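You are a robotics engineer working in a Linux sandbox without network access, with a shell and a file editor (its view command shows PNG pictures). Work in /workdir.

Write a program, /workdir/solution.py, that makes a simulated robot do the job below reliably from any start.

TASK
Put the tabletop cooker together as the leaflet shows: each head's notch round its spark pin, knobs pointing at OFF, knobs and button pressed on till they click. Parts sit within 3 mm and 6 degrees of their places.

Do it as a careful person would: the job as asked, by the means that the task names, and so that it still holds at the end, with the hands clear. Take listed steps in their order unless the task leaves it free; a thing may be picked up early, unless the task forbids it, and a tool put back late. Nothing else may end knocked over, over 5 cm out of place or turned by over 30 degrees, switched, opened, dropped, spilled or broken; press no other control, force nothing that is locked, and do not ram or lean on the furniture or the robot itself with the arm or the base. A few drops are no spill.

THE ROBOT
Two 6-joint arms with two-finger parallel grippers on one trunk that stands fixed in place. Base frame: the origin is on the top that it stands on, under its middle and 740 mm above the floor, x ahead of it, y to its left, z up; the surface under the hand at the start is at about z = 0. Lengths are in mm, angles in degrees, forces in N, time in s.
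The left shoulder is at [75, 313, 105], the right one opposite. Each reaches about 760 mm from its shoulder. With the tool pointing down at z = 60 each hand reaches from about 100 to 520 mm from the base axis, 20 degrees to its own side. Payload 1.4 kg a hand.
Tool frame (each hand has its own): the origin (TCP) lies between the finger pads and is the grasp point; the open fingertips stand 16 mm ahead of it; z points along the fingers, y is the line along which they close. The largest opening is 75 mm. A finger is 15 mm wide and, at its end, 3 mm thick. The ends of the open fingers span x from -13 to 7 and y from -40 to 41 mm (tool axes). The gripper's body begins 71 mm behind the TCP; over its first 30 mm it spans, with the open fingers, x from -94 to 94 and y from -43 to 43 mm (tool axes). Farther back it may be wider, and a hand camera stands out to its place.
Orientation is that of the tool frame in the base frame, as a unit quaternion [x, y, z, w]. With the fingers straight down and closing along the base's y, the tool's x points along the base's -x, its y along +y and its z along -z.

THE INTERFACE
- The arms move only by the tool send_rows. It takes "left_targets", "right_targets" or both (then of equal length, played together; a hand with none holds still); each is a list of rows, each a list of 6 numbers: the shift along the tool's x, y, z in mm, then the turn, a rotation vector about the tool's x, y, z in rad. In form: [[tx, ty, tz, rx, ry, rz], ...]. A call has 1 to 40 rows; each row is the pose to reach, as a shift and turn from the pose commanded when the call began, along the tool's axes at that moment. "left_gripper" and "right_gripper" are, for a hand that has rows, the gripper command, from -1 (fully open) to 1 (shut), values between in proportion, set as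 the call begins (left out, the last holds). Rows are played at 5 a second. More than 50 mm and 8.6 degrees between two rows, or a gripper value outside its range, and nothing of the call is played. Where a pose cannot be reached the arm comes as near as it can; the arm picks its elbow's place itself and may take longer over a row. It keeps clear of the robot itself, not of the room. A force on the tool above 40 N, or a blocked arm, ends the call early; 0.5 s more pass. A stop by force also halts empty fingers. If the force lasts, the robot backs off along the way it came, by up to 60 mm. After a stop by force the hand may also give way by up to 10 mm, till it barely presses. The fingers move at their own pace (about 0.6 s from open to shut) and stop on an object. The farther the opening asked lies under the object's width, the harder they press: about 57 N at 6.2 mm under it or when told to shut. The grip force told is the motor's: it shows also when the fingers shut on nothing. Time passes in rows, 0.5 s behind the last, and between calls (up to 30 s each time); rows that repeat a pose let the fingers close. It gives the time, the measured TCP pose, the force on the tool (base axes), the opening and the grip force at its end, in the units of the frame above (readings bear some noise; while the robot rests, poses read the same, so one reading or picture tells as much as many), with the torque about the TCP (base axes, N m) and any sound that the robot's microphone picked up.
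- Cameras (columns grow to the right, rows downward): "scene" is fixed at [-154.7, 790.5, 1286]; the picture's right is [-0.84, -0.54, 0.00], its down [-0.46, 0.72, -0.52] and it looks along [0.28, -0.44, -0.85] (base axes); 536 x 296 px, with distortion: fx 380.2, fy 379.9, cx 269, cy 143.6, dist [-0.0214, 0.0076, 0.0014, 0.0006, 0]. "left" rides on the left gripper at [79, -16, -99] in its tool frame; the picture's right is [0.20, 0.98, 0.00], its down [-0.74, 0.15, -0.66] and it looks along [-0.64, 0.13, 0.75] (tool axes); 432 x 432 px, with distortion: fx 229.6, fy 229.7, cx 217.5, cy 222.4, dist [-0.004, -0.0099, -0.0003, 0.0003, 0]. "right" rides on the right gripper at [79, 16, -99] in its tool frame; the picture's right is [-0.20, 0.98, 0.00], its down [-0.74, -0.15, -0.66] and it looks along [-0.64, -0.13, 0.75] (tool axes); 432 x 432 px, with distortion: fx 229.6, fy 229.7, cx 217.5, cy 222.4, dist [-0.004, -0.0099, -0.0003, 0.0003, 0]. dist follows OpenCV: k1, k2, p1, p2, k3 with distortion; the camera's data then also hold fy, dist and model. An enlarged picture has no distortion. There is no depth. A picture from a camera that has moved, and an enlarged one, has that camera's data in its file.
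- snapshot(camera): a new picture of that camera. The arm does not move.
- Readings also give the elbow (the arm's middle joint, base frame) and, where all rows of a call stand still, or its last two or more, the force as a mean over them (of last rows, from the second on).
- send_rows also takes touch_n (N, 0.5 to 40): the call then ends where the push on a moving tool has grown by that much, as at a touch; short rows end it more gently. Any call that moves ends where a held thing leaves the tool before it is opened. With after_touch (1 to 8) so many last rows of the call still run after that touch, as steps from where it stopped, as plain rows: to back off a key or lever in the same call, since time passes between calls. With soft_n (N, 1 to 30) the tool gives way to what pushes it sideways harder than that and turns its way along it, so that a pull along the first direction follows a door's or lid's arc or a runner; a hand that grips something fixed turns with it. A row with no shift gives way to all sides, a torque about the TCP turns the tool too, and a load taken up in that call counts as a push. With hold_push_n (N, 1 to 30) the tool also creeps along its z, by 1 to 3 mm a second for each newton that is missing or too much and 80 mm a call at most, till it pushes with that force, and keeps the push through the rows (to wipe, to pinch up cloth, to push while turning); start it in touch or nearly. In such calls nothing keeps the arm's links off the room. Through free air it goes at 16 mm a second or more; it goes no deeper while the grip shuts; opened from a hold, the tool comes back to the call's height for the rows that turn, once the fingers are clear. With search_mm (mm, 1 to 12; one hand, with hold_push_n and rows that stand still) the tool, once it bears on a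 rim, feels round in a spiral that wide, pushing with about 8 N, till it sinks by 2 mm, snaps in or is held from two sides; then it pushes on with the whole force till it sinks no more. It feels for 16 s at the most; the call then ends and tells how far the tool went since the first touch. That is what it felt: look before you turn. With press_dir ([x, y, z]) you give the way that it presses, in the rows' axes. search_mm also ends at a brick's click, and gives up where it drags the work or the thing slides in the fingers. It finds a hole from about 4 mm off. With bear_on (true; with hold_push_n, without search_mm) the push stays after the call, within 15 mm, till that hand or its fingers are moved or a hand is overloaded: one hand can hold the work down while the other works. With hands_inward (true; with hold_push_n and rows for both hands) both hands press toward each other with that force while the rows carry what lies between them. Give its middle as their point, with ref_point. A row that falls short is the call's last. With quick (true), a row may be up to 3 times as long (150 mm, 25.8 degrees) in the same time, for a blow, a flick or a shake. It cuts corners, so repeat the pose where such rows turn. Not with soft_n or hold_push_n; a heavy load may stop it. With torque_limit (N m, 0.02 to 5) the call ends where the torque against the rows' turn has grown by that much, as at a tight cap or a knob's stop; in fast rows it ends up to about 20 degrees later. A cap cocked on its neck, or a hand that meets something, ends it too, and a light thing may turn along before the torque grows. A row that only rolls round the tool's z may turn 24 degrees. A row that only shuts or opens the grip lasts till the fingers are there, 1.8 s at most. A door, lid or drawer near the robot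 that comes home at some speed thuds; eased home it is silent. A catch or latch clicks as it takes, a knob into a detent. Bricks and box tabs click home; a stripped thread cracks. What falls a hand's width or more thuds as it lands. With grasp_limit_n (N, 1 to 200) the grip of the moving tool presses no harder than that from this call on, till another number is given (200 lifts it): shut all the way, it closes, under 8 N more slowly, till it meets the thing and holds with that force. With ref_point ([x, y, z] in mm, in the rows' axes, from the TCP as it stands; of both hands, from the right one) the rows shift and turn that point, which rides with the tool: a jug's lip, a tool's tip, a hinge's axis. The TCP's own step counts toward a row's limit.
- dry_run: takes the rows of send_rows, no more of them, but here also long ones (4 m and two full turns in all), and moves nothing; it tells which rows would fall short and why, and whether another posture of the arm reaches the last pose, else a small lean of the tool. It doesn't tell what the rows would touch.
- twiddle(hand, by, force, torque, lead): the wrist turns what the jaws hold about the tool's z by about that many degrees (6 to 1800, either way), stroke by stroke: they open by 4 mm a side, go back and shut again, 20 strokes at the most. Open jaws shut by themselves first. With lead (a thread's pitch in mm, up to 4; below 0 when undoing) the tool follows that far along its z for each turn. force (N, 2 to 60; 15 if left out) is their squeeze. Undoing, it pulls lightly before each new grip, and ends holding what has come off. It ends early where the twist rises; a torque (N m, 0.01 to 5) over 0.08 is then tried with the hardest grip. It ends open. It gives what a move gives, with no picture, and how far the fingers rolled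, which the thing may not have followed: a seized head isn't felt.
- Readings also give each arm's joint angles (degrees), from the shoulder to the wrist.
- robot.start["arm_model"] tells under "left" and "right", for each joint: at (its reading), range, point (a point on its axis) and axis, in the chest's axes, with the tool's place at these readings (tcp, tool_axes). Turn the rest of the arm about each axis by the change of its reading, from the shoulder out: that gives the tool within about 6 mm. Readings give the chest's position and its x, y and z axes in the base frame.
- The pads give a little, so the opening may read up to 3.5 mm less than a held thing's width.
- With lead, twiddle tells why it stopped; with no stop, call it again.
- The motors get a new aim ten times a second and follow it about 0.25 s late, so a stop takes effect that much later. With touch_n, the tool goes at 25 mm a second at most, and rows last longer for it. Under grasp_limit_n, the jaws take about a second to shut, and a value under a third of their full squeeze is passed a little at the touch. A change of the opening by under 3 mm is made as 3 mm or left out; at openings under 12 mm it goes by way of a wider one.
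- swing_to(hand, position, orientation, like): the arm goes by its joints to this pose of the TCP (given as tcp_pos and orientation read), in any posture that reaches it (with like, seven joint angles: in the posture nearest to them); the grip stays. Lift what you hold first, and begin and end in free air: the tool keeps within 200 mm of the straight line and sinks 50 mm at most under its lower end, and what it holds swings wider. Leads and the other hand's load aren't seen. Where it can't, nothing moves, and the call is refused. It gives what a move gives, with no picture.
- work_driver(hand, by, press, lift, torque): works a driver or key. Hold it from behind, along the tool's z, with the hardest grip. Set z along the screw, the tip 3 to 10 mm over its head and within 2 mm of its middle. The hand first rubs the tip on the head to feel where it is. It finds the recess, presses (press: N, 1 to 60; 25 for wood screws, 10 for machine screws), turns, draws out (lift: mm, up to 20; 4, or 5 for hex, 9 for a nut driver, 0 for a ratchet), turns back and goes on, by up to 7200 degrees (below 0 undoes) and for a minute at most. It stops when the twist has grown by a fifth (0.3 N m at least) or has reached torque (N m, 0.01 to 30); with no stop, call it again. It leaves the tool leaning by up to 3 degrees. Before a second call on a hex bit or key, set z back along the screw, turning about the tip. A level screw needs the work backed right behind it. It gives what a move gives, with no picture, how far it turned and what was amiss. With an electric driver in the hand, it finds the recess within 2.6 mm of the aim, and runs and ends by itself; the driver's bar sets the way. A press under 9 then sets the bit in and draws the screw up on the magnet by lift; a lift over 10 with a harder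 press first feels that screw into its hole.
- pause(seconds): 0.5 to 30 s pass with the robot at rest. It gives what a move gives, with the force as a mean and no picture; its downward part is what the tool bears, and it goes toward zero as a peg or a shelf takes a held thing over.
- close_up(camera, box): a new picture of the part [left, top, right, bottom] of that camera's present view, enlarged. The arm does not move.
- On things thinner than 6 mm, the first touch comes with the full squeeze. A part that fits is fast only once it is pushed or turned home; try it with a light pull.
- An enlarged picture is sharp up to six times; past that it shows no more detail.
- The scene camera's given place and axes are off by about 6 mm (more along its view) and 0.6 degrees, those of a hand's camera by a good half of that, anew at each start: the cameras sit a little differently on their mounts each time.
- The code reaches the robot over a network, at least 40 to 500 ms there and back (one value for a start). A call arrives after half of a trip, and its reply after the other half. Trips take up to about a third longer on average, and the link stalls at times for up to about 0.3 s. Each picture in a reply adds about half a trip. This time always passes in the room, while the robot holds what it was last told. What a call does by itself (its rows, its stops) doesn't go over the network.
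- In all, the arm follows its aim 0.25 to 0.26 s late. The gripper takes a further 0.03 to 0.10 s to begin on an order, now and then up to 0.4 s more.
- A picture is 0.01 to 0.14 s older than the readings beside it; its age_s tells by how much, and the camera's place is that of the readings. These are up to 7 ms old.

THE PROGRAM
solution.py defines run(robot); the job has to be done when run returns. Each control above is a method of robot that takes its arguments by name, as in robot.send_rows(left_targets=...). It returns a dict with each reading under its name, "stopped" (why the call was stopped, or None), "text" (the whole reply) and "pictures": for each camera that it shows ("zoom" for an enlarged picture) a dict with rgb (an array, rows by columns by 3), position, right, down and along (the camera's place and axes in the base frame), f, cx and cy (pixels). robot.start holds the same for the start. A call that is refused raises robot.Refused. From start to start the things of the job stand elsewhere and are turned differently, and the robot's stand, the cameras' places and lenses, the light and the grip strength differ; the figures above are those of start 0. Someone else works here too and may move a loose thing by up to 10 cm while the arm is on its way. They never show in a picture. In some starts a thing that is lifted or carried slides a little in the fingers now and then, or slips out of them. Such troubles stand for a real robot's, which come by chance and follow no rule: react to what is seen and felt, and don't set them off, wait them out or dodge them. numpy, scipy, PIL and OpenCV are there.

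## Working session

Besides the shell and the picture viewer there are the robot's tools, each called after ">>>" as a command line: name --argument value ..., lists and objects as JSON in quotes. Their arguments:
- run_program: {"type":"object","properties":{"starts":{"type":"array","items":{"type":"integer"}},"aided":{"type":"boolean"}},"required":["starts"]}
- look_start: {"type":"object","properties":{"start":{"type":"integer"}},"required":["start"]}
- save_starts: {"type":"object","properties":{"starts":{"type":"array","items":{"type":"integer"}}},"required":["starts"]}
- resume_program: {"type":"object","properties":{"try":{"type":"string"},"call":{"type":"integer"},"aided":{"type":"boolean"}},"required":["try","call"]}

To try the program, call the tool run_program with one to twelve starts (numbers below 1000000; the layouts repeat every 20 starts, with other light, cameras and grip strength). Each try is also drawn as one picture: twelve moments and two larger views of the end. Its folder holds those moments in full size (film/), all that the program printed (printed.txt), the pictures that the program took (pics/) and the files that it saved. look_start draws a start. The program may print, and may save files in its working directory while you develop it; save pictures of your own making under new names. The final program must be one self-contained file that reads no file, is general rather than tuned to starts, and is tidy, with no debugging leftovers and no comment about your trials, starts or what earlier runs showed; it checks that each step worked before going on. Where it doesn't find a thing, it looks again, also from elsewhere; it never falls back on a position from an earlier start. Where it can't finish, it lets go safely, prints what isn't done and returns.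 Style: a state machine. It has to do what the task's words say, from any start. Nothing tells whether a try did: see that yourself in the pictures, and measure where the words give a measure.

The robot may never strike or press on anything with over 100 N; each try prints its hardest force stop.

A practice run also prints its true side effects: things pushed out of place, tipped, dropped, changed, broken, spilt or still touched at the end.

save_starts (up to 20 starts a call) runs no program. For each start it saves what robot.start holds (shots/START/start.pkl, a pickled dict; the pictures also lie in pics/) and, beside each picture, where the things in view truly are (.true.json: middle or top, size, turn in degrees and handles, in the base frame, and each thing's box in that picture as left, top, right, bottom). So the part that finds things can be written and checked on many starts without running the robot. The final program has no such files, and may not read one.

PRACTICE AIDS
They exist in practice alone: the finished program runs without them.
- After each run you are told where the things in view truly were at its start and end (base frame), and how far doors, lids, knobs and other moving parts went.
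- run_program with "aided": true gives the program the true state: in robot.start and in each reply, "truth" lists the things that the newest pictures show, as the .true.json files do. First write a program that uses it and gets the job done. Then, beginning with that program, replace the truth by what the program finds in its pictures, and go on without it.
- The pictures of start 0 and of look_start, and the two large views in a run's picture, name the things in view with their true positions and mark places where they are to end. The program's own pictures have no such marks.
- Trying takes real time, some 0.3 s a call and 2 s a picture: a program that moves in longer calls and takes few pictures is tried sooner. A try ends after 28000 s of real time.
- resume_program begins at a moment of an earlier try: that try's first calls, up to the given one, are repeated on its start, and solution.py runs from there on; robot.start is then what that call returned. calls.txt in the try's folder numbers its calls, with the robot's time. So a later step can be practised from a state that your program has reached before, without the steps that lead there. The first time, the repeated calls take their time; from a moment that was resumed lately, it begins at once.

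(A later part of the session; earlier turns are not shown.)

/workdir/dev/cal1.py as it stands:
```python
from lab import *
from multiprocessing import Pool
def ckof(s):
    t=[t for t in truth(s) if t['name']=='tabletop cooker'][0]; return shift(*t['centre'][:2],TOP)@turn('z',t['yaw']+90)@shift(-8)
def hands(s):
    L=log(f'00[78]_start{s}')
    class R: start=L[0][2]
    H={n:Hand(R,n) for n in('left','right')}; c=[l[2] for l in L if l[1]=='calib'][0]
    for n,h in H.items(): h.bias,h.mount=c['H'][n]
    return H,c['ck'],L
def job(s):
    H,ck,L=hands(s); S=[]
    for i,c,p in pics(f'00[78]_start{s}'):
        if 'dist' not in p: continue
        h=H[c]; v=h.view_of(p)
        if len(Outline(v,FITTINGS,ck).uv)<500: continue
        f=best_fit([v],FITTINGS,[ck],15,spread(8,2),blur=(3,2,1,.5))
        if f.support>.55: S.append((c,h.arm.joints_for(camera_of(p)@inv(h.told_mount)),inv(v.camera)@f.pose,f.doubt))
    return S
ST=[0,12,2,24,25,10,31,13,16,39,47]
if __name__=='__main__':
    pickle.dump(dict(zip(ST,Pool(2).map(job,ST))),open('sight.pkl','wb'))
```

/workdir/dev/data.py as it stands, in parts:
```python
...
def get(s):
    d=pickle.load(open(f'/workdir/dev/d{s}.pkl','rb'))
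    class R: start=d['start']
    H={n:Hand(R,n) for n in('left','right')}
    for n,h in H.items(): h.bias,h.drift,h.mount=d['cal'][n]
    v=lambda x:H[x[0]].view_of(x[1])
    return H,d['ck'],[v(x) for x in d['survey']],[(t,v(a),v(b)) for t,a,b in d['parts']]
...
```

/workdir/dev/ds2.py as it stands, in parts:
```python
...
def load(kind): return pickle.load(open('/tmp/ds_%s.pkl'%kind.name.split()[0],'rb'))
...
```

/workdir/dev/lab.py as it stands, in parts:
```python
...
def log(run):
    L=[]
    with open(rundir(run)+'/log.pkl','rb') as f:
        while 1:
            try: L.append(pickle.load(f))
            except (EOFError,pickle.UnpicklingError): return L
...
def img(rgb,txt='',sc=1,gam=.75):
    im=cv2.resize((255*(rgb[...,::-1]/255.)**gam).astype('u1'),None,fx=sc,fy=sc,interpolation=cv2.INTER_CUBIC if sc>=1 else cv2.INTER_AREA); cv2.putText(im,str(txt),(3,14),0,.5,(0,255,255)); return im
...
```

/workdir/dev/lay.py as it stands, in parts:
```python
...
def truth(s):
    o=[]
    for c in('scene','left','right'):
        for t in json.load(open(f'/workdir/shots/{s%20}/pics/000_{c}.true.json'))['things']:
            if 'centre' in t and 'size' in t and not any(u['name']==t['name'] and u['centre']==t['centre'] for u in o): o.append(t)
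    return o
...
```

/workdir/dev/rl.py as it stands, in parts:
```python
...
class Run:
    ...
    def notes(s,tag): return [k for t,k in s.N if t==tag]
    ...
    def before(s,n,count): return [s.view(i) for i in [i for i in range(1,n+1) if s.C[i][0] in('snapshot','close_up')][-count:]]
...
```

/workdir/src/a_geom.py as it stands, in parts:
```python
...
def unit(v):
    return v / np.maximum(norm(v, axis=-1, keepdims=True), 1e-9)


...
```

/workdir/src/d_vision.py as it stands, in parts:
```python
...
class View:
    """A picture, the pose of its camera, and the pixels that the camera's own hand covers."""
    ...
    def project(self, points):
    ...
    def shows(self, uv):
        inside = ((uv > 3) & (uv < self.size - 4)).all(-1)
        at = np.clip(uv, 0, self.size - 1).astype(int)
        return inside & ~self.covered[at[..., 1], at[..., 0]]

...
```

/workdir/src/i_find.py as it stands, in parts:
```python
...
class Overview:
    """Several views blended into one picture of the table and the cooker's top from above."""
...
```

```bash
cd /workdir; cat src/k_bench.py src/l_job.py; cat dev/rec.py
```

```text
# ---------------------------------------------------------------- what is where


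class Part:
    """A loose part, and where it was last seen."""

    def __init__(self, kind, where):
        self.kind, self.pose = kind, where

    def distance(self, where):
        return norm(self.pose[:2, 3] - where[:2, 3])


class Bench:
    """The hands and what they know of the table: they travel over it and look at things."""

    def __init__(self, robot):
        self.hands = [Hand(robot, side) for side in ("left", "right")]
        self.cooker, self.leaflet, self.ground = None, None, np.full(CELLS, 60.0)
        self.loose, self.seated = [], {}

    def parts(self):
        return self.loose + [Part(kind, self.cooker @ where) for (kind, _), where in self.seated.items()]

    def lacking(self, kind):
        return sum(part.kind is kind for part in self.parts()) < len(kind.seats)

    def terrain(self, but=None):
        bodies = [(CASING + FITTINGS, self.cooker), (LEAFLET, self.leaflet), (POST, np.eye(4))]
        bodies += [(ARM_FOOT, shift(*hand.arm.base[:2])) for hand in self.hands]
        return Terrain(bodies + [(part.kind.solids, part.pose) for part in self.parts() if part is not but], self.ground)

    def around(self, where):
        """The bodies that may hide a loose part at this pose."""
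        return [(CASING + FITTINGS, self.cooker)] + [(part.kind.solids, part.pose) for part in self.parts()
                                                     if part.distance(where) < 170]

    def travel(self, hand, goal, load=np.zeros((0, 3))):
        """Take a hand to a pose, with the other hand out of its way. load: points on what it holds."""
        for other in self.hands:
            if other is not hand and other.arm.bearing(other.tool[:3, 3]) * other.outward < 10:
                if (other.tool[1, 3] - goal[1, 3]) * other.outward < 380:
                    self.park(other)
        shape = np.vstack([hand_shape(hand.width), load])
        hand.move(route(hand, goal, self.terrain(), shape))

    def park(self, hand):
        hand.move(route(hand, lookout(hand, 20, 240, 220, 15), self.terrain(), hand_shape(hand.width)))

    def withdraw(self, hand):
        """Open an empty hand and raise it over all that may lie about."""
        hand.grip(min(OPEN, hand.width + 2 * GAP))
        hand.move(rise(hand, hand.tool, hand_shape(OPEN), 130), 20)
        hand.grip(OPEN)

    def view_from(self, point, radius, swing=0.0, hands=None):
        """Bring the hand that is best placed to a vantage of the point; None if neither has one."""
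        for hand in sorted(hands or self.hands, key=lambda hand: norm(point - hand.arm.base)):
            goal = vantage(hand, self.terrain(), point, radius, swing)
            if goal is not None:
                self.travel(hand, goal)
                if hand.width < OPEN - 3:
                    hand.grip(OPEN)
                return hand
        return None

    def examine(self, kind, guess):
        """Look closely at a guess. Returns the pose of the part, or None if none of this kind is there."""
        point, others = apply(guess, kind.middle), self.around(guess)
        hand = self.view_from(point, kind.radius)
        if hand is None:
            return None
        view = hand.look(point, kind.radius + 24)
        rated = [(found.support * (0.5 + 0.5 * mark_shown(view, kind, found.pose)), found.pose)
                 for found in poses_of(view, kind, guess, others) if found.count > 25]
        rated.sort(key=lambda entry: -entry[0])
        dbg('examine', kind.name, pp(guess), [(round(r, 2), pp(m)) for r, m in rated[:2]])  #DBG
        if not rated or rated[0][0] < 0.45:
            return None
        if kind is LID or rated[0][0] < 0.7:
            point = apply(rated[0][1], kind.middle)
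            hand = self.view_from(point, kind.radius, 45 * np.sign(self.cooker[1, 3] - point[1])) or hand
            view = hand.look(point, kind.radius + 16)
            rated = [((rating + fits_near([view], kind.solids, [where], 8, spread(4, 1), others)[0].support) / 2, where)
                     for rating, where in rated]
            dbg('   again', [(round(r, 2), pp(m)) for r, m in rated])  #DBG
        rating, where = max(rated, key=lambda entry: entry[0])
        return where if rating > 0.53 else None

    def sight(self, hand, kind, guesses, cooker, leeway):
        """The fits of a part and of the cooker under it, both seen from where the hand stands.

        The first guess of the part's pose is the likeliest.
        """
        guess = guesses[0]
        near, wide = hand.look(apply(guess, kind.middle), kind.radius + 13), hand.look()
        seated = [(other.solids, cooker @ where) for (other, _), where in self.seated.items()]
        base = fits_near([wide, near], FITTINGS, [cooker], 8, spread(4, 0.2), seated + [(kind.solids, guess)],
                         SHARP, self.cooker)[0]
        others = [(solids, base.pose @ inv(cooker) @ where) for solids, where in seated + [(FITTINGS, cooker)]]
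        part = fit([near], kind.solids, guess, leeway, others, blur=SHARP)
        rival = fits_near([near], kind.solids, guesses, 10, leeway, others, SHARP)[0]
        if rival.support > part.support + 0.05:
            dbg('   rival', part.support, rival.support, ps(between(part.pose, rival.pose)))  #DBG
            part = fit([near], kind.solids, rival.pose, leeway, others, blur=SHARP)
        dbg('sight', kind.name, pp(inv(base.pose) @ part.pose), part.support, part.count, '| cooker', ps(between(self.cooker, base.pose)), base.support, base.count)  #DBG
        note('sight', n=REC.n, side=hand.side, kind=kind.name, guess=guess, cooker=cooker, base=tuple(base), part=tuple(part), width=hand.width, tool=hand.tool, seated={(k.name, i): m for (k, i), m in self.seated.items()}, state=STATE[0])  #DBG
        return part, base


# ---------------------------------------------------------------- the job

State = enum.Enum("State", "FIND_COOKER CALIBRATE SURVEY PLAN GRASP CARRY ALIGN SEAT PRESS SET_DOWN RELEASE CHECK RECOVER FINISH DONE")
PATIENCE = 7
STATE = [None]  #DBG


class Job:
    """The state machine. Each state is the method of its name, which returns the next state."""

    def __init__(self, robot):
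        self.robot, self.bench = robot, Bench(robot)
        self.setbacks, self.moves = collections.Counter(), collections.Counter()
        self.surveys = self.misses = 0
        self.step = self.part = self.move = self.held = self.seen = self.home = None
        self.calibrated = self.seating = False

    def run(self):
        state = State.FIND_COOKER
        while state is not State.DONE:
            dbg('==', state.name); STATE[0] = state.name  #DBG
            try:
                state = getattr(self, state.name.lower())()
            except (Setback, self.robot.Refused) as trouble:
                print(f"{state.name}: {trouble}")
                dbg('SETBACK', trouble)  #DBG
                self.setbacks[self.step] += 1
                if state is State.FINISH:
                    state = State.DONE
                else:
                    state = State.RECOVER if self.setbacks[self.step] < PATIENCE else State.FINISH

    def find_cooker(self):
        bench = self.bench
        for hand in bench.hands:
            hand.move([lookout(hand, 20, 240, 220, 15)], width=OPEN)
        for hand in bench.hands:
            for bearing in (-35, -55, -15, 20):
                hand.move([lookout(hand, bearing, 240, 220, 15)])
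                view = hand.look()
                for guess in cooker_guesses(view):
                    found = cooker_near(view, guess, 12)
                    dbg('cooker', pp(found.pose), found.support, found.count)  #DBG
                    if found.support > 0.5:
                        bench.cooker = shift(*found.pose[:2, 3], TOP) @ turn("z", yaw_of(found.pose))
                        bench.leaflet = bench.cooker @ shift(150, 0, -TOP)
                        return State.CALIBRATE
        raise Setback("the cooker is not in view")

    def calibrate(self):
        bench, sightings = self.bench, []
        for hand in bench.hands:
            pictures, seen = [], bench.cooker
            for x, y, swing, lean in ((20, 50, 0, 10), (20, 50, 45, 15), (20, 50, -45, 15), (-20, 0, 0, 30), (-40, 60, 0, 0)):
                goal = vantage(hand, bench.terrain(), apply(bench.cooker, [x, y * hand.outward, 0]), 65, swing, lean)
                if goal is None:
                    continue
                bench.travel(hand, goal)
                wide = hand.look()
                pictures.append(wide.picture)
                found = cooker_near(wide, seen, 35)
                dbg('calib', hand.side, pp(found.pose), found.support, found.count)  #DBG
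                if found.support > 0.45:
                    near = hand.look(apply(found.pose, [0, 60 * hand.outward, 0]), 90)
                    found = fit([near, wide], FITTINGS, found.pose, spread(3, 1), blur=(1.0, 0.4))
                    sightings.append((hand, hand.joints, inv(near.camera) @ found.pose, found.doubt))
                    seen = found.pose
            support = calibrate_mount(hand, [hand.look(hand.tool[:3, 3], 45).picture] + pictures)
            if support < 0.3 or sum(by is hand for by, *_ in sightings) < 3:
                raise Setback(f"the {hand.side} camera could not be calibrated")
        bench.cooker, self.calibrated = calibrate_joints(bench.hands, sightings, bench.cooker), True
        note('calib', ck=bench.cooker, H={h.side: (h.bias, h.drift, h.mount) for h in bench.hands})  #DBG
        return State.SURVEY

    def survey(self):
        bench, views = self.bench, []
        aside, self.surveys = (0, 9, -9)[self.surveys % 3], self.surveys + 1
        for hand, (bearing, *place) in itertools.product(bench.hands[::-1], LOOKOUTS):
            goal = lookout(hand, bearing + aside, *place)
            if goal[1, 3] > -420:
                bench.travel(hand, goal)
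                views.append(hand.look())
        note('survey', n=REC.n, count=len(views))  #DBG
        overview = Overview(views, bench.cooker)
        bench.leaflet, boards = overview.leaflet(), overview.ground()
        known, bench.loose, bench.ground = bench.loose, [], np.full(CELLS, 60.0)
        guesses = [(rank, kind, guess) for kind in ORDER for rank, guess in enumerate(overview.guesses(kind, bench.leaflet))]
        for _, kind, guess in sorted(guesses, key=lambda entry: entry[0]):
            if not bench.lacking(kind) or any(part.distance(guess) < min(part.kind.radius, 70) for part in bench.loose):
                continue
            same = [part.pose for part in known if part.kind is kind and part.distance(guess) < 12]
            where = same[0] if same else bench.examine(kind, guess)
            if where is not None and not any(part.kind is kind and part.distance(where) < 10 for part in bench.parts()):
                bench.loose.append(Part(kind, where))
        bench.ground = boards
        note('loose', parts=[(p.kind.name, p.pose) for p in bench.loose], ground=boards, leaflet=bench.leaflet)  #DBG
        return State.PLAN

    def plan(self):
        """Choose the next part of the leaflet, and the move that seats it or brings it to a better place."""
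        bench = self.bench
        self.step = next((step for step in STEPS if step not in bench.seated), None)
        if self.step is None:
            return State.FINISH
        kind, index = self.step
        parts = [part for part in bench.loose if part.kind is kind]
        if not parts or (bench.lacking(kind) and self.setbacks[self.step] < 3):
            raise Setback(f"a {kind.name} is not in view")
        self.moves[self.step] += 1
        if self.moves[self.step] > 2 * PATIENCE:
            return State.FINISH
        self.part = min(parts, key=lambda part: part.pose[1, 3])
        terrain, seat = bench.terrain(but=self.part), bench.cooker @ kind.seats[index]
        start = rested(kind, self.part.pose, bench.ground)
        self.move = direct = move_to_seat(bench.hands, kind, start, seat, terrain)
        if direct.cost > DETOUR + 5:
            detour = move_to_rest(bench.hands, kind, start, seat, terrain, free_spots(terrain, bench.cooker, kind.radius))
            self.move = min(direct, detour, key=lambda move: move.cost)
        if self.move.hand is None:
            bench.loose.remove(self.part)
            raise Setback(f"no hand can take the {kind.name}")
        self.seating = self.move is direct
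        dbg('plan', kind.name, index, pp(self.part.pose), self.move.hand.side, 'cost', direct.cost, self.move.cost, 'hold', self.move.hold.point, 'lean', round(np.degrees(np.arctan2(-self.move.grasp[2, 0], -self.move.grasp[2, 2]))), 'cant', round(tilt_of(self.move.cant)), 'goal', pp(self.move.goal), self.move.hand.joints_for([self.part.pose @ self.move.grasp @ self.move.cant, self.move.goal @ self.move.grasp]).round().astype(int).tolist())  #DBG
        return State.GRASP

    def grasp(self):
        """Look at the part once more from just above it, take it and lift it."""
        bench, part, kind = self.bench, self.part, self.part.kind
        _, hand, hold, grasp, cant, _ = self.move
        hand.grip(opening(hold))
        bench.travel(hand, part.pose @ grasp @ cant @ shift(z=-STAND_OFF - 10))
        hand.reach(part.pose @ grasp @ cant @ shift(z=-STAND_OFF), 2.0)
        bench.loose.remove(part)
        view = hand.look(apply(part.pose, kind.middle), kind.radius + 14)
        found = fits_near([view], kind.solids, [part.pose], 9, spread(3, (2, 2, 1)), bench.around(part.pose), SHARP)[0]
        dbg('pre', ps(between(part.pose, found.pose)), found.support, found.count)  #DBG
        note('pre', n=REC.n, side=hand.side, kind=kind.name, part=tuple(found), guess=part.pose, width=hand.width)  #DBG
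        if found.support < 0.5 - 0.04 * self.setbacks[self.step]:
            raise Setback(f"the {kind.name} is no longer where it was")
        take = found.pose @ grasp @ cant
        hand.move([take @ shift(z=-STAND_OFF + 8)], 12)
        hand.reach(take, 1.2)
        dbg('at', ps(between(np.eye(4), inv(take) @ hand.tool)), hand.force)  #DBG
        if norm(between(take, hand.tool)[:3]) > 10:
            raise hand.failure(take, f"the fingers do not get round the {kind.name}")
        held = cant @ inv(hand.tool) @ found.pose
        hand.grip(0)
        dbg('width', hand.width, REC.last[hand.side + '_grasp_force'])  #DBG
        if not max(0.8, hold.width - 6) < hand.width < hold.width + 4:
            raise hand.failure(take, f"the fingers missed the {kind.name}")
        self.held, hand.clicked = shift(y=inv(grasp)[1, 3] - held[1, 3]) @ held, False
        hand.move([shift(z=20) @ hand.tool], 10, 0.5)
        return State.CARRY

    def carry(self):
        kind, hand = self.part.kind, self.move.hand
        above = shift(z=14 + (kind.entries[0] if self.seating else 0))
        self.bench.travel(hand, above @ self.move.goal @ inv(self.held), apply(self.held, kind.skin))
        self.seen = self.bench.cooker
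        return State.ALIGN if self.seating else State.SET_DOWN

    def aim(self):
        """Look at the held part over the cooker, and set home, the tool pose that seats it.

        Returns by how many mm the part would miss if it went straight down.
        """
        (kind, index), hand = self.step, self.move.hand
        if hand.width < 0.8:
            raise Setback(f"the {kind.name} has left the fingers")
        guesses = [hand.tool @ shift(z=10) @ turn("y", angle) @ shift(z=-10) @ self.held for angle in (0, -7, 7, -16, 16)]
        part, base = self.bench.sight(hand, kind, guesses, self.seen, spread(3, (3, 3, 1.5)))
        if part.support < 0.35 or base.support < 0.35:
            raise hand.failure(hand.tool, f"the {kind.name} and its seat are not both in view")
        old = self.held  #DBG
        self.held, self.seen = inv(hand.tool) @ part.pose, base.pose
        seat, yaw = kind.seats[index].copy(), yaw_of(inv(base.pose) @ part.pose)
        if kind in RESTS_ON:
            seat[:2, 3] = (seat + self.bench.seated[RESTS_ON[kind], index])[:2, 3] / 2
        target = base.pose @ seat @ turn("z", yaw - wrap(yaw, kind.period) if kind.period else yaw)
        self.home, way = target @ inv(self.held), between(part.pose, target)
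        dbg('   held', ps(between(old, self.held)), 'way', ps(way), hand.width)  #DBG
        if hand.slack([self.home, shift(z=kind.entries[0] + 3) @ self.home]).min() < -3:
            raise Setback(f"the {kind.name} has turned in the fingers")
        return norm(way[:2]) + norm(way[3:]) * kind.radius / 2

    def align(self):
        """Centre the part just above each pin or rim that it has to pass."""
        kind, hand = self.part.kind, self.move.hand
        self.aim()
        for entry in kind.entries:
            for tries in range(10):
                if entry == kind.entries[0]:
                    hand.settle(shift(z=entry + 4) @ self.home)
                else:
                    hand.move([shift(z=entry + z) @ self.home for z in (9, 4, 2.5)], 5, 0.6)
                if self.aim() < (0.8 if entry == kind.entries[-1] else 1.4) + 0.15 * tries:
                    break
            else:
                raise hand.failure(self.home, f"the {kind.name} does not come over its seat")
        return State.SEAT

    def seat(self):
        """Lower the part with a light push, and rub it round a little if it stands on a rim."""
        kind, hand = self.part.kind, self.move.hand
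        hand.move([shift(z=-6) @ self.home], 3, 0.6)
        for radius in (3, 5, None):
            dbg('lowered', ps(between(self.home, hand.tool)), hand.force, sound())  #DBG
            proud = hand.tool[2, 3] - self.home[2, 3]
            if proud < kind.entries[-1] / 2:
                STATE[0] = 'LOW'; keep = self.home, self.held, self.seen; self.aim(); self.home, self.held, self.seen = keep  #DBG
                return State.PRESS if kind in PUSH_FITS else State.RELEASE
            if radius:
                rub = [shift(*radius * turn("z", way)[:2, 0], proud - 5) for way in range(0, 390, 30)]
                hand.move(np.array(rub + [shift(z=proud - 5), shift(z=-7)]) @ self.home, 3, 0)
        self.misses += 1
        if self.misses % 3 == 0:
            raise hand.failure(self.home, f"the {kind.name} does not go down")
        hand.move([shift(z=kind.entries[0] + 8) @ self.home], 6, 0)
        return State.ALIGN

    def press(self):
        """Push harder step by step till the part clicks."""
        hand = self.move.hand
        for depth in range(12, 90, 5):
            if hand.clicked or norm(hand.force) > 33:
                break
            hand.move([shift(z=-depth) @ self.home], 3, 0)
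            dbg('pressed', depth, ps(between(self.home, hand.tool)), hand.force, sound())  #DBG
        hand.move([shift(z=-3) @ self.home], 8, 0)
        dbg('eased', ps(between(self.home, hand.tool)), hand.force, sound())  #DBG
        if not hand.clicked:
            raise hand.failure(self.home, f"the {self.part.kind.name} does not click")
        return State.RELEASE

    def set_down(self):
        hand = self.move.hand
        self.home = self.move.goal @ inv(self.held)
        hand.reach(shift(z=9) @ self.home, 1.5)
        for depth in (5, 10, 15, 20):
            hand.move([shift(z=-depth) @ self.home], 4, 0)
            dbg('down', depth, ps(between(self.home, hand.tool)), hand.force)  #DBG
            if hand.tool[2, 3] > self.home[2, 3] - depth + 4:
                return State.RELEASE
        raise Setback(f"the {self.part.kind.name} meets no ground")

    def let_go(self):
        """Take the push off, open the fingers and draw them back."""
        hand = self.move.hand
        hand.play([hand.tool], gain=0)
        hand.grip(max(opening(self.move.hold), hand.width))
        self.held = None
        hand.reach(hand.tool @ shift(z=-STAND_OFF), 5.0)

    def release(self):
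        self.let_go()
        if self.seating:
            return State.CHECK
        kind, goal = self.part.kind, self.move.goal
        where = self.bench.examine(kind, shift(*goal[:2, 3], BOARD) @ turn("z", yaw_of(goal)))
        if where is None:
            raise Setback(f"the {kind.name} is not where it was put down")
        self.bench.loose.append(Part(kind, where))
        return State.PLAN

    def check(self):
        """See from above whether the part sits in its place. If it doesn't, it counts as loose again."""
        bench, (kind, index) = self.bench, self.step
        seat = bench.cooker @ kind.seats[index]
        bench.loose.append(Part(kind, seat))
        hand = bench.view_from(apply(seat, kind.middle), kind.radius, hands=[self.move.hand]) or self.move.hand
        bench.loose.pop()
        guesses = [seat @ turn("z", yaw) for yaw in ((0, -7, 7) if kind.period == 360 else (0,))]
        part, base = bench.sight(hand, kind, guesses, bench.cooker, spread(4, 3))
        if part.support < 0.45 or base.support < 0.35:
            raise Setback(f"the {kind.name} is not seen on its seat")
        where = inv(base.pose) @ part.pose
        off = between(kind.seats[index], where)
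        dbg('CHECK', kind.name, index, ps(off), part.support)  #DBG
        if norm(off[:2]) < 2.6 and abs(off[2]) < 2.6 and tilt_of(where) < 3.5 and (not kind.period or abs(yaw_of(where)) < 3.5):
            bench.seated[self.step] = where
            for hand in bench.hands:
                hand.failures.clear()
        else:
            print(f"The {kind.name} does not sit right.")
            bench.loose.append(Part(kind, bench.cooker @ where))
        return State.PLAN

    def recover(self):
        """Put down what is still held; with empty hands, look over the table anew."""
        bench = self.bench
        if not self.calibrated:
            return State.FIND_COOKER
        if self.held is not None and self.move.hand.width > 0.8:
            kind, terrain = self.part.kind, bench.terrain()
            self.move = move_aside(self.move, kind, inv(self.held), terrain, free_spots(terrain, bench.cooker, kind.radius))
            self.seating = False
            return State.CARRY
        self.held = None
        for hand in bench.hands:
            bench.withdraw(hand)
        return State.SURVEY

    def finish(self):
        missing = [kind.name for kind, index in STEPS if (kind, index) not in self.bench.seated]
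        print("Not fitted: " + ", ".join(missing) if missing else "The cooker is put together.")
        if self.held is not None:
            self.move.hand.play([shift(z=-self.move.hand.tool[2, 3]) @ self.move.hand.tool], 4, touch_n=8)
            self.let_go()
        if self.calibrated:
            for hand in self.bench.hands:
                self.bench.park(hand)
        return State.DONE


def run(robot):
    Job(robot).run()


import pickle, time, traceback
np.set_printoptions(precision=1, suppress=True, linewidth=200)
LOG = []
class Rec:
    def __init__(s, r):
        s.r = r; s.start = r.start; s.Refused = r.Refused; s.f = open('log.pkl', 'wb'); s.n = 0; s.t = 0
        pickle.dump(('start', {}, r.start), s.f); globals()['REC'] = s
    def __getattr__(s, name):
        def call(**k):
            r = getattr(s.r, name)(**k); s.n += 1; s.t = r.get('time_s', s.t); s.last = r
            pickle.dump((name, k, r), s.f); s.f.flush()
            return r
        return call
_dbg = None
def dbg(*a):
    global _dbg
    if _dbg is None: _dbg = open('dbg.txt', 'w')
    print(f'[{REC.n} {REC.t:.0f}s]', *[round(float(x), 2) if isinstance(x, (float, np.floating)) else x for x in a], file=_dbg, flush=True)
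def sound(): return [l for l in REC.last['text'].split('\n') if not l.startswith(('left_','right_','time','chest','left joints','right joints'))]
def note(tag, **k): pickle.dump(('note', tag, k), REC.f)
def pp(m): return f'({m[0,3]:.1f} {m[1,3]:.1f} {m[2,3]:.1f} y{yaw_of(m):.1f} t{tilt_of(m):.1f})'
def ps(s): return np.r_[s[:3], np.degrees(s[3:])]
_run = run
def run(robot):
    t = time.process_time()
    try: _run(Rec(robot))
    finally: dbg('cpu', time.process_time() - t); REC.f.close()
```

```bash
cd /workdir/dev; for f in ed.py v.sh st.py rl.py lab.py lay.py p3.py data.py det.py ex1.py; do echo "#### $f"; cat $f; done
```

```text
#### ed.py
def sub(f,*prs):
    import glob
    f=glob.glob('/workdir/src/'+f+'*')[0] if '/' not in f else f
    s=open(f).read()
    for a,b in zip(prs[::2],prs[1::2]):
        assert s.count(a)==1,(a,s.count(a)); s=s.replace(a,b)
    open(f,'w').write(s)
#### v.sh
#!/bin/bash
# v.sh START PATTERN [width]
d=$(ls -d /workdir/runs/*_start$1 | tail -1); grep -E "$2" $d/dbg.txt | sed 's/np.float[0-9]*//g; s/  */ /g; s/\.0,/,/g' | cut -c1-${3:-170}
#### st.py
import sys,glob,re,collections,numpy as np
np.set_printoptions(precision=2,suppress=True,linewidth=200)
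num=lambda s:[float(x) for x in re.findall(r'-?\d+\.?\d*',s)]
C=collections.defaultdict(list); L=collections.defaultdict(list); P=collections.defaultdict(list); A=collections.defaultdict(list); S=collections.defaultdict(list); D=collections.defaultdict(list)
for d in sorted(sum([glob.glob(f'/workdir/runs/{a}_start*') for a in sys.argv[1:]],[])):
    kind=None; low=False; n=0; tag=d.split('/')[-1].replace('_start','/')
    for l in open(d+'/dbg.txt'):
        t,l=l.strip().split('] ',1) if l[0]=='[' else ('',l)
        if l.startswith('plan'): kind=re.match(r'plan (\D+) ',l)[1]; n=0; low=False
        elif l.startswith('pre '): P[kind].append(num(l)[-2])
        elif l.startswith('sight'): S[kind].append([num(l.split('|')[0])[-2],num(l)[-2]])
        elif l.startswith('CHECK'): C[kind].append(num(l)[1:])
        elif l.startswith('lowered'):
            if not low: A[kind].append(n); D[kind].append(num(l)[2])
            else: print(tag,t,kind,'rubbed',D[kind][-1],num(l)[2])
            low=True
        elif l.strip().startswith('held'):
            v=num(l); n+=1
            if low: L[kind].append(v[6:12]); low=False
            elif np.linalg.norm(v[:3])>(4 if n==1 else 2) or np.linalg.norm(v[3:6])>(4 if n==1 else 3): print(tag,t,kind,'slide',n,v[:6])
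for k in C:
    c=np.array(C[k]); print(f'{k:12s}',len(c),'check',c.mean(0)[:3],'max',abs(c).max(0)[:6],'sup',c[:,6].min(),'| low way',np.median(L[k],0)[:3],'| depth',min(D[k]),max(D[k]),'| pre',min(P[k]),'sight',np.min(S[k],0),'aims %.1f %d'%(np.mean(A[k]),max(A[k])))
#### rl.py
from lab import *
KN={k.name:k for k in ORDER}
TN={'drip ring':DRIP_RING,'burner head':HEAD,'flame ring':FLAME_RING,'burner lid':LID,'pan support':SUPPORT,'cooker knob':KNOB,'spark button':BUTTON}
class Run:
    def __init__(s,r):
        L=log(r); s.C=[l for l in L if l[0]!='note']; s.N=[l[1:] for l in L if l[0]=='note']; s.start=s.C[0][2]; s.Refused=KeyError
        s.bench=Bench(s); s.H={h.side:h for h in s.bench.hands}
        for c in s.notes('calib'):
            s.ck=s.bench.cooker=c['ck']
            for n,h in s.H.items(): h.bias,h.drift,h.mount=c['H'][n]
    def notes(s,tag): return [k for t,k in s.N if t==tag]
    def view(s,n):
        side=s.C[n][1]['camera']; h=s.H[side]
        h.width=[c[2][side+'_gripper_width'] for c in s.C[:n] if side+'_gripper_width' in c[2]][-1]
        return h.view_of(list(s.C[n][2]['pictures'].values())[0])
    def before(s,n,count): return [s.view(i) for i in [i for i in range(1,n+1) if s.C[i][0] in('snapshot','close_up')][-count:]]
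def show(R,k,sc=.9):
    z,w=R.before(k['n'],2); kind=KN[k['kind']]
    oth=[(KN[a].solids,k['base'][0]@m) for (a,i),m in k['seated'].items()]
    return [draw(z,kind.solids,k['part'][0],f"{k['n']} {k['part'][1]:.2f}",sc,oth+[(FITTINGS,k['base'][0])]),draw(w,FITTINGS,k['base'][0],f"{k['base'][1]:.2f}",sc,oth+[(kind.solids,k['part'][0])])]
if __name__=='__main__':
    R=Run(sys.argv[1]); out(sum([show(R,min(R.notes('sight'),key=lambda k:abs(k['n']-int(n)))) for n in sys.argv[2:]],[]),4)
#### lab.py
import pickle,sys,glob,time,os
sys.path.insert(0,'/workdir/dev')
from mont import mont
from lay import truth
exec(compile(''.join(open(f).read() for f in sorted(glob.glob('/workdir/src/*.py'))),'/workdir/solution.py','exec'))
np.set_printoptions(precision=2,suppress=True,linewidth=200)
def dbg(*a): print(*[round(float(x), 2) if isinstance(x, (float, np.floating)) else x for x in a])
def note(*a,**k): pass
def pp(m): return f'({m[0,3]:.1f} {m[1,3]:.1f} {m[2,3]:.1f} y{yaw_of(m):.1f} t{tilt_of(m):.1f})'
def ps(s): return np.r_[s[:3], np.degrees(s[3:])]
def rundir(run): return sorted(glob.glob(f'/workdir/runs/{run}' if '_' in str(run) else f'/workdir/runs/*_start{run}'))[-1]
def log(run):
    L=[]
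    with open(rundir(run)+'/log.pkl','rb') as f:
        while 1:
            try: L.append(pickle.load(f))
            except (EOFError,pickle.UnpicklingError): return L
def calls(run): return [l for l in log(run) if l[0]!='note']
def pics(run): return [(i,k['camera'],list(r['pictures'].values())[0]) for i,(n,k,r) in enumerate(calls(run)) if n in('snapshot','close_up')]
def img(rgb,txt='',sc=1,gam=.75):
    im=cv2.resize((255*(rgb[...,::-1]/255.)**gam).astype('u1'),None,fx=sc,fy=sc,interpolation=cv2.INTER_CUBIC if sc>=1 else cv2.INTER_AREA); cv2.putText(im,str(txt),(3,14),0,.5,(0,255,255)); return im
def draw(view,solids,where,txt='',sc=1,others=(),im=None,gam=.75):
    if im is None: im=img(view.rgb,txt,sc,gam)
    o=Outline(view,solids,where,others)
    for (u,v),d in zip((o.uv+.5)*sc-.5,o.dark): cv2.circle(im,(int(u*16),int(v*16)),12,(0,255,0) if d else (0,0,255),-1,cv2.LINE_AA,4)
    return im
def out(ims,cols=4,sc=1): mont(ims,'/workdir/dev/m.png',cols,sc)
#### lay.py
import json,numpy as np,cv2,pickle
from mont import mont
def truth(s):
    o=[]
    for c in('scene','left','right'):
        for t in json.load(open(f'/workdir/shots/{s%20}/pics/000_{c}.true.json'))['things']:
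            if 'centre' in t and 'size' in t and not any(u['name']==t['name'] and u['centre']==t['centre'] for u in o): o.append(t)
    return o
if __name__=='__main__':
  ims=[]
  col={'drip ring':(150,150,150),'burner head':(255,120,0),'flame ring':(0,190,220),'burner lid':(0,0,0),'pan support':(0,0,0),'cooker knob':(180,0,180),'spark button':(0,0,255)}
  for s in range(20):
    im=np.full((290,470,3),255,'u1'); k=.36
    P=lambda p:(int(270-p[1]*k),int(280-p[0]*k))
    for sg in(1,-1):
        for r in(5,480): cv2.circle(im,P((60,300*sg)),int(r*k),(0,200,0),1)
    T=truth(s)
    for t in T:
        c=np.array(t['centre'][:2]); a=np.radians(t['yaw']); R=np.array([[np.cos(a),-np.sin(a)],[np.sin(a),np.cos(a)]]); cc=col.get(t['name'],(200,170,120))
        if t['name'] in col and t['name']!='pan support':
            cv2.circle(im,P(c),int(t['size'][0]/2*k),cc,2)
            if t['name'] in('burner head','cooker knob'): cv2.line(im,P(c),P(c+R@[0,45]),cc,2)
        else: cv2.polylines(im,[np.array([P(c+R@(np.array(q)*t['size'][:2])/2) for q in((1,1),(1,-1),(-1,-1),(-1,1))])],True,cc)
        if t['tilt']>2: cv2.putText(im,str(t['tilt']),P(c),0,.4,(0,0,255))
    cv2.putText(im,f"{s} n={sum(t['name'] in col for t in T)}",(3,14),0,.5,(0,0,0)); ims.append(im)
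  mont(ims,'m.png',4)
#### p3.py
from rl import *
ims=[]
for r in sys.argv[1:]:
    r,_,i=r.partition(':'); i=int(i or 0)
    R=Run(r); L=R.notes('loose')[i]; b=R.bench; b.ground=L['ground']; b.leaflet=L['leaflet']; b.loose=[Part(KN[n],m) for n,m in L['parts']]
    S=R.notes('survey')[i]; o=Overview(R.before(S['n'],S['count']),R.ck); print(r,pp(b.leaflet),pp(b.cooker))
    im=img(np.clip(np.exp(o.colours),0,255).astype('u1')); im[cv2.morphologyEx(b.terrain().heights,cv2.MORPH_GRADIENT,np.ones((2,2)))>8]=(0,255,0); ims.append(im[::-1,::-1].copy())
out(ims,2,1)
#### data.py
from cal1 import *
def build(s):
    D=pickle.load(open('sight.pkl','rb')); H,ck,L=hands(s)
    S=[(H[c],q,M,d) for n in H for c,q,M,d in [x for x in D[s] if x[0]==n][:6]]
    ck=calibrate_joints(list(H.values()),S,ck); print('   true',pp(ckof(s)))
    C=calls(f'00[78]_start{s}'); g=lambda n:(C[n][1]['camera'],list(C[n][2]['pictures'].values())[0])
    return dict(cal={n:(h.bias,h.drift,h.mount) for n,h in H.items()},ck=ck,start=L[0][2],survey=[g(l[2]['n']) for l in L if l[1]=='survey'],parts=[(l[2]['t'],g(l[2]['n']-1),g(l[2]['n'])) for l in L if l[1]=='part'])
def get(s):
    d=pickle.load(open(f'/workdir/dev/d{s}.pkl','rb'))
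    class R: start=d['start']
    H={n:Hand(R,n) for n in('left','right')}
    for n,h in H.items(): h.bias,h.drift,h.mount=d['cal'][n]
    v=lambda x:H[x[0]].view_of(x[1])
    return H,d['ck'],[v(x) for x in d['survey']],[(t,v(a),v(b)) for t,a,b in d['parts']]
if __name__=='__main__':
    np.set_printoptions(precision=1)
    for s in ST: pickle.dump(build(s),open(f'd{s}.pkl','wb'))
#### det.py
from data import *
from multiprocessing import Pool
K={'drip ring':DRIP_RING,'burner head':HEAD,'flame ring':FLAME_RING,'burner lid':LID,'pan support':SUPPORT,'cooker knob':KNOB,'spark button':BUTTON}
EXTRA={10:[('burner lid',227,-159)],31:[('drip ring',224,523),('flame ring',209,-228)],13:[('flame ring',275,-97)]}
def one(s):
    H,ck,V,P=get(s); t0=time.time(); o=Overview(V,ck); lf=o.leaflet(); txt=f'{s} {lf[:2,3]} '
    T=[(t['name'],*t['centre'][:2]) for t in truth(s) if t['name'] in K]+EXTRA.get(s,[])
    im=img(np.clip(np.exp(o.colours),0,255).astype('u1')); g=o.ground()>0; im[cv2.morphologyEx(g.astype('u1'),cv2.MORPH_GRADIENT,np.ones((2,2)))>0]=(0,255,0)
    for n,k in K.items():
        txt+=' | '
        for g in o.guesses(k)[:7]:
            if g[0,3]>lf[0,3] and abs(g[1,3]-lf[1,3])<230: continue
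            t=min(T,key=lambda t:norm(g[:2,3]-t[1:])); d=norm(g[:2,3]-t[1:])
            txt+='%d%s '%(100*o.score[cell_of(g[:3,3])],('*%d'%d if t[0]==n else t[0].split()[-1][0]) if d<20 else '?')
    return txt+' %.1fs'%(time.time()-t0),im[::-1,::-1][40:360].copy()
if __name__=='__main__':
    R=Pool(2).map(one,ST); print('\n'.join(r[0] for r in R)); out([r[1] for r in R[2:8]],3,.9)
#### ex1.py
from det import *
def one(s):
    H,ck,V,P=get(s); R=[]; rng=np.random.default_rng(s)
    for j,(t,v,z) in enumerate(P):
        k=K[t['name']]; g=shift(*t['centre'][:2]+rng.normal(size=2)*3,10)@turn('z',t['yaw']+90+rng.normal()*3 if k is SUPPORT else 0)
        if len(sys.argv)>1 and t['name'] not in sys.argv[1:]: continue
        t0=time.time(); F=list(poses_of(z,k,g,[(CASING,ck)])); f=max(F,key=lambda f:f.support); c=apply(f.pose,[0,0,k.height/2])
        R.append((t['name'],s,j,np.r_[c-t['centre'],tilt_of(f.pose)-t['tilt'],wrap(yaw_of(f.pose)-t['yaw']-90,k.period) if k.period else 0,f.support,mark_shown(z,k,f.pose),time.time()-t0,t['tilt']],f.pose,draw(z,k.solids,f.pose,f"{s}.{j} {f.support:.2f} t{tilt_of(f.pose):.0f}/{t['tilt']}",.7)))
    return R
if __name__=='__main__':
    R=sum(Pool(2).map(one,ST),[]); bad=[]; pickle.dump([r[:5] for r in R],open('ex1.pkl','wb'))
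    for n in K:
        A=np.array([r[3] for r in R if r[0]==n])
        if not len(A): continue
        m=np.median(A,0); print(n,len(A),m,np.median(abs(A-m),0)*1.5,A[:,5].min())
        for r in R:
            if r[0]==n and (abs(r[3]-m)[:6]>[8,9,6,4,6,.2]).any(): print('   ',r[1:4]); bad.append(r[5])
    out(bad[:24],6)
```

```bash
cd /workdir; dev/v.sh 59 'examine|again|SETBACK|== SURVEY|plan' 200 | head -70
```

```text
[37 52s] == SURVEY
[73 98s] examine drip ring (212.0 -372.0 9.0 y0.0 t0.0) [((0.93), '(212.8 -373.6 8.7 y-0.1 t1.5)'), ((0.93), '(212.8 -373.6 8.7 y0.0 t1.5)')]
[75 101s] examine burner head (418.0 214.0 9.0 y0.0 t0.0) [((0.91), '(414.1 212.1 8.7 y-25.2 t0.9)'), ((0.91), '(414.1 212.1 8.6 y-25.2 t0.9)')]
[77 105s] examine flame ring (320.0 184.0 9.0 y0.0 t0.0) [((0.82), '(321.0 182.8 8.1 y0.0 t0.5)'), ((0.82), '(321.0 182.8 8.0 y-0.0 t0.5)')]
[79 108s] examine lid (206.0 208.0 9.0 y0.0 t0.0) [((0.9), '(212.9 206.2 6.5 y0.0 t32.3)'), ((0.85), '(209.1 204.8 5.9 y0.0 t12.0)')]
[81 111s] again [((0.87), '(212.9 206.2 6.5 y0.0 t32.3)'), ((0.58), '(209.1 204.8 5.9 y0.0 t12.0)'), ((0.58), '(209.1 204.8 5.9 y0.0 t12.0)'), ((0.59), '(209.1 204.8 5.9 y1.0 t12.0)'), ((0.58), '(209.
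[83 114s] examine pan support (462.0 -376.0 9.0 y84.0 t0.0) [((0.89), '(458.9 -373.3 6.3 y86.5 t1.2)'), ((0.89), '(458.9 -373.3 6.3 y86.5 t1.2)')]
[85 119s] examine knob (488.0 -256.0 9.0 y0.0 t0.0) [((0.89), '(492.8 -253.8 6.8 y0.2 t0.9)'), ((0.89), '(492.8 -253.8 6.9 y0.1 t1.0)')]
[87 124s] examine spark button (358.0 276.0 9.0 y0.0 t0.0) [((0.93), '(361.3 276.6 7.8 y-0.4 t1.0)'), ((0.93), '(361.3 276.6 7.8 y-0.6 t1.0)')]
[89 127s] examine drip ring (238.0 408.0 9.0 y0.0 t0.0) [((0.89), '(239.2 409.7 8.6 y-0.1 t8.6)'), ((0.89), '(239.2 409.7 8.6 y0.0 t8.6)')]
[91 129s] examine burner head (416.0 -254.0 9.0 y0.0 t0.0) [((0.93), '(412.1 -253.2 8.4 y25.4 t0.7)'), ((0.93), '(412.1 -253.2 8.4 y25.4 t0.7)')]
[93 134s] examine flame ring (320.0 -350.0 9.0 y0.0 t0.0) [((0.84), '(320.4 -350.0 7.9 y-0.0 t1.1)'), ((0.84), '(320.4 -350.0 7.9 y0.0 t1.1)')]
[95 138s] examine lid (496.0 242.0 9.0 y0.0 t0.0) [((0.4), '(507.0 244.1 10.7 y1.9 t35.6)'), ((0.34), '(502.0 241.5 -0.8 y0.0 t12.8)')]
[97 141s] examine pan support (464.0 402.0 9.0 y72.0 t0.0) [((0.89), '(461.3 398.6 3.8 y69.6 t4.0)'), ((0.89), '(461.3 398.6 3.8 y69.6 t4.0)')]
[99 146s] examine knob (494.0 240.0 9.0 y0.0 t0.0) [((0.86), '(499.6 236.6 8.4 y-132.6 t0.9)'), ((0.86), '(499.6 236.6 8.4 y-132.6 t0.9)')]
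[101 151s] examine lid (386.0 66.0 56.0 y0.0 t0.0) [((0.81), '(374.5 67.0 73.0 y-0.0 t0.6)'), ((0.81), '(374.5 67.0 73.0 y-0.0 t0.6)')]
[103 154s] again [((0.78), '(374.5 67.0 73.0 y-0.0 t0.6)'), ((0.78), '(374.5 67.0 73.0 y-0.0 t0.6)'), ((0.78), '(374.5 67.0 73.0 y0.4 t0.6)'), ((0.78), '(374.5 67.0 73.0 y0.0 t0.6)'), ((0.78), '(374.5
[103 154s] plan drip ring 0 (212.8 -373.6 8.7 y-0.1 t1.5) right cost 0.56 0.56 hold (0, -53, 9) lean 5 cant 0 goal (389.3 -98.9 55.2 y30.1 t0.0) [[-38, -9, 120, 65, -3, -21], [22, 28, 66, 82, -2, 9]]
[139 195s] plan drip ring 1 (239.2 409.7 8.6 y-0.1 t8.6) left cost 0.97 0.97 hold (0, 53, 9) lean 10 cant 0 goal (389.1 57.1 55.2 y-89.9 t0.0) [[52, -7, 121, 64, 7, -9], [-28, 33, 59, 82, 1, 2]]
[172 234s] plan burner head 0 (412.1 -253.2 8.4 y25.4 t0.7) right cost 4.32 4.32 hold (0, 0, 9) lean 5 cant 0 goal (389.3 -98.9 59.7 y0.1 t0.0) [[9, 26, 81, 70, -4, -24], [29, 30, 62, 84, -1, 21]]
[209 275s] plan burner head 1 (414.1 212.1 8.7 y-25.2 t0.9) left cost 4.81 4.81 hold (0, 0, 9) lean 10 cant 0 goal (389.1 57.1 59.7 y0.1 t0.0) [[-15, 25, 81, 69, 7, 41], [-35, 33, 57, 83, 0, -5]]
[249 319s] plan flame ring 0 (320.4 -350.0 7.9 y-0.0 t1.1) right cost 3.27 3.27 hold (0, 0, 9) lean 5 cant 0 goal (389.3 -98.9 73.1 y45.1 t0.0) [[-12, 8, 104, 64, -1, 6], [30, 30, 58, 87, -2, 3]]
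[288 362s] plan flame ring 1 (321.0 182.8 8.1 y0.0 t0.5) left cost 10.81 10.81 hold (0, 0, 9) lean 10 cant 0 goal (389.1 57.1 73.1 y60.1 t0.0) [[-25, 9, 102, 67, 10, 65], [-35, 33, 54, 86, 0, -5]]
[322 402s] plan lid 0 (374.5 67.0 73.0 y-0.0 t0.6) left cost 6.66 6.66 hold (0, 0, 9.5) lean 25 cant 0 goal (389.3 -98.9 81.0 y-14.9 t0.0) [[-36, 14, 83, 61, -2, -5], [-50, 46, 33, 79, -1, -4]]
[331 412s] SETBACK the fingers missed the lid
[337 418s] == SURVEY
[371 464s] examine lid (382.0 -102.0 56.0 y0.0 t0.0) [((0.65), '(376.4 -100.4 63.6 y1.9 t9.4)'), ((0.59), '(372.6 -106.1 78.1 y0.2 t2.2)')]
[373 467s] again [((0.57), '(376.4 -100.4 63.6 y1.9 t9.4)'), ((0.38), '(372.6 -106.1 78.1 y0.2 t2.2)'), ((0.38), '(372.6 -106.1 78.0 y-0.0 t2.3)'), ((0.49), '(372.6 -106.1 78.0 y-0.0 t2.3)'), ((0.48),
[373 467s] plan lid 0 (376.4 -100.4 63.6 y1.9 t9.4) right cost 7.47 7.47 hold (0, 0, 9.5) lean 10 cant 0 goal (389.3 -98.9 81.0 y30.1 t0.0) [[25, 23, 72, 77, -8, 27], [30, 25, 64, 81, -2, 3]]
[395 490s] SETBACK the lid has turned in the fingers
[395 490s] SETBACK no free spot for the lid
[395 490s] SETBACK no free spot for the lid
[395 490s] SETBACK no free spot for the lid
[395 490s] SETBACK no free spot for the lid
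[395 490s] SETBACK no free spot for the lid
```

```bash
cd /workdir/dev; export OMP_NUM_THREADS=1 OPENBLAS_NUM_THREADS=1; cat > q1.py <<'E'
from rl import *
R=Run(59); S=R.notes('survey')[0]; V=R.before(S['n'],S['count']); o=Overview(V,R.ck)
T=[t for t in truth(59) if t['name']=='burner lid']; print(T)
im=img(np.clip(np.exp(o.colours),0,255).astype('u1'))[::-1,::-1].copy()
ims=[]
p=np.array([t for t in T if abs(t['centre'][1]-208)>20][0]['centre'],float)
for v in V:
    uv=v.project(p)
    if v.shows(uv):
        c=cv2.getRectSubPix(v.rgb,(90,90),tuple(map(float,uv))); ims.append(img(c,'%.2f'%unit(p-v.camera[:3,3])[2],1.55))
ims=(ims+[ims[0]*0]*10)[:10]
cv2.imwrite('m.png',np.vstack([im[40:360],np.hstack(ims[:5])[:,:700],np.hstack(ims[5:10])[:,:700]]))
E
python3 q1.py
```

```text
[{'name': 'burner lid', 'centre': [208.0, 207.0, 14.0], 'size': [52.0, 52.0, 12.0], 'yaw': 57.0, 'tilt': 33, 'foot_top_z': [-11.0, 39.0], 'box': [184, 124, 197, 137]}, {'name': 'burner lid', 'centre': [310.0, -226.0, 16.0], 'size': [52.0, 52.0, 12.0], 'yaw': -162.0, 'tilt': 0, 'foot_top_z': [10.0, 22.0], 'box': [292, 169, 303, 181]}]
```

View /workdir/dev/m.png

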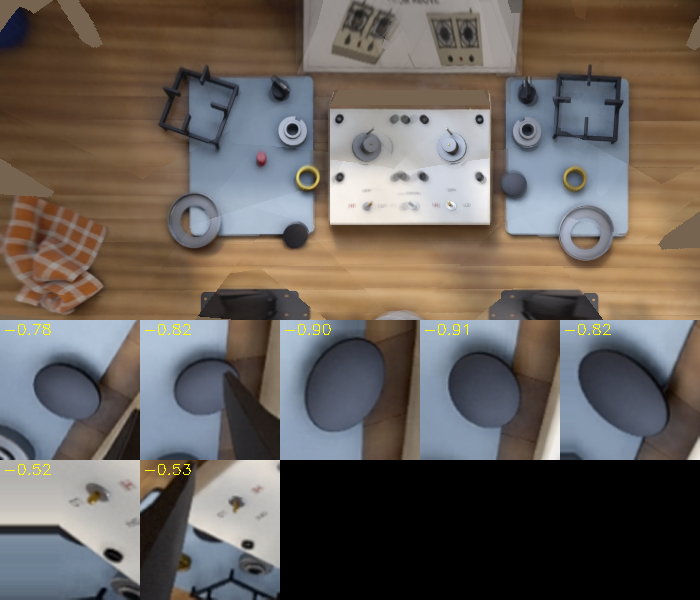

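```bash
cd /workdir/dev; export OMP_NUM_THREADS=1 OPENBLAS_NUM_THREADS=1; cat > sv.py <<'E'
# survey data set: (name, start, cooker, views) for every logged first survey
from rl import *
import data
def surveys():
    f='/workdir/dev/sv.pkl'
    D=pickle.load(open(f,'rb')) if os.path.exists(f) else {}
    n=len(D)
    pack=lambda v:(v.picture,v.camera,v.covered)
    for s in data.ST:
        if f'd{s}' not in D:
            H,ck,V,P=data.get(s); D[f'd{s}']=(s,ck,[pack(v) for v in V])
    for d in sorted(glob.glob('/workdir/runs/*')):
        name=d.split('/')[-1]
        if name<'009' or name in D or not os.path.exists(d+'/log.pkl'): continue
        R=Run(name); S=R.notes('survey')
        if S: D[name]=(int(name.split('start')[1]),R.ck,[pack(v) for v in R.before(S[0]['n'],S[0]['count'])])
    if len(D)>n: pickle.dump(D,open(f,'wb'))
    return D
def views(P):
    o=[]
    for p,c,cov in P: v=View(p,c); v.covered=cov; o.append(v)
    return o
if __name__=='__main__': print({k:v[0]%20 for k,v in surveys().items()})
E
python3 sv.py; df -h /workdir | tail -1; du -sh /workdir/runs
```

```text
{'d0': 0, 'd12': 12, 'd2': 2, 'd24': 4, 'd25': 5, 'd10': 10, 'd31': 11, 'd13': 13, 'd16': 16, 'd39': 19, 'd47': 7, '010_start17': 17, '010_start2': 2, '011_start1': 1, '011_start17': 17, '011_start2': 2, '012_start0': 0, '012_start1': 1, '012_start10': 10, '012_start12': 12, '012_start13': 13, '012_start4': 4, '013_start14': 14, '013_start20': 0, '013_start3': 3, '013_start5': 5, '013_start6': 6, '013_start7': 7, '015_start11': 11, '015_start15': 15, '015_start18': 18, '015_start26': 6, '015_start28': 8, '015_start36': 16, '015_start59': 19, '015_start9': 9}
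/dev/vda        252G  8.9G   73G  11% /
6.0G	/workdir/runs
```

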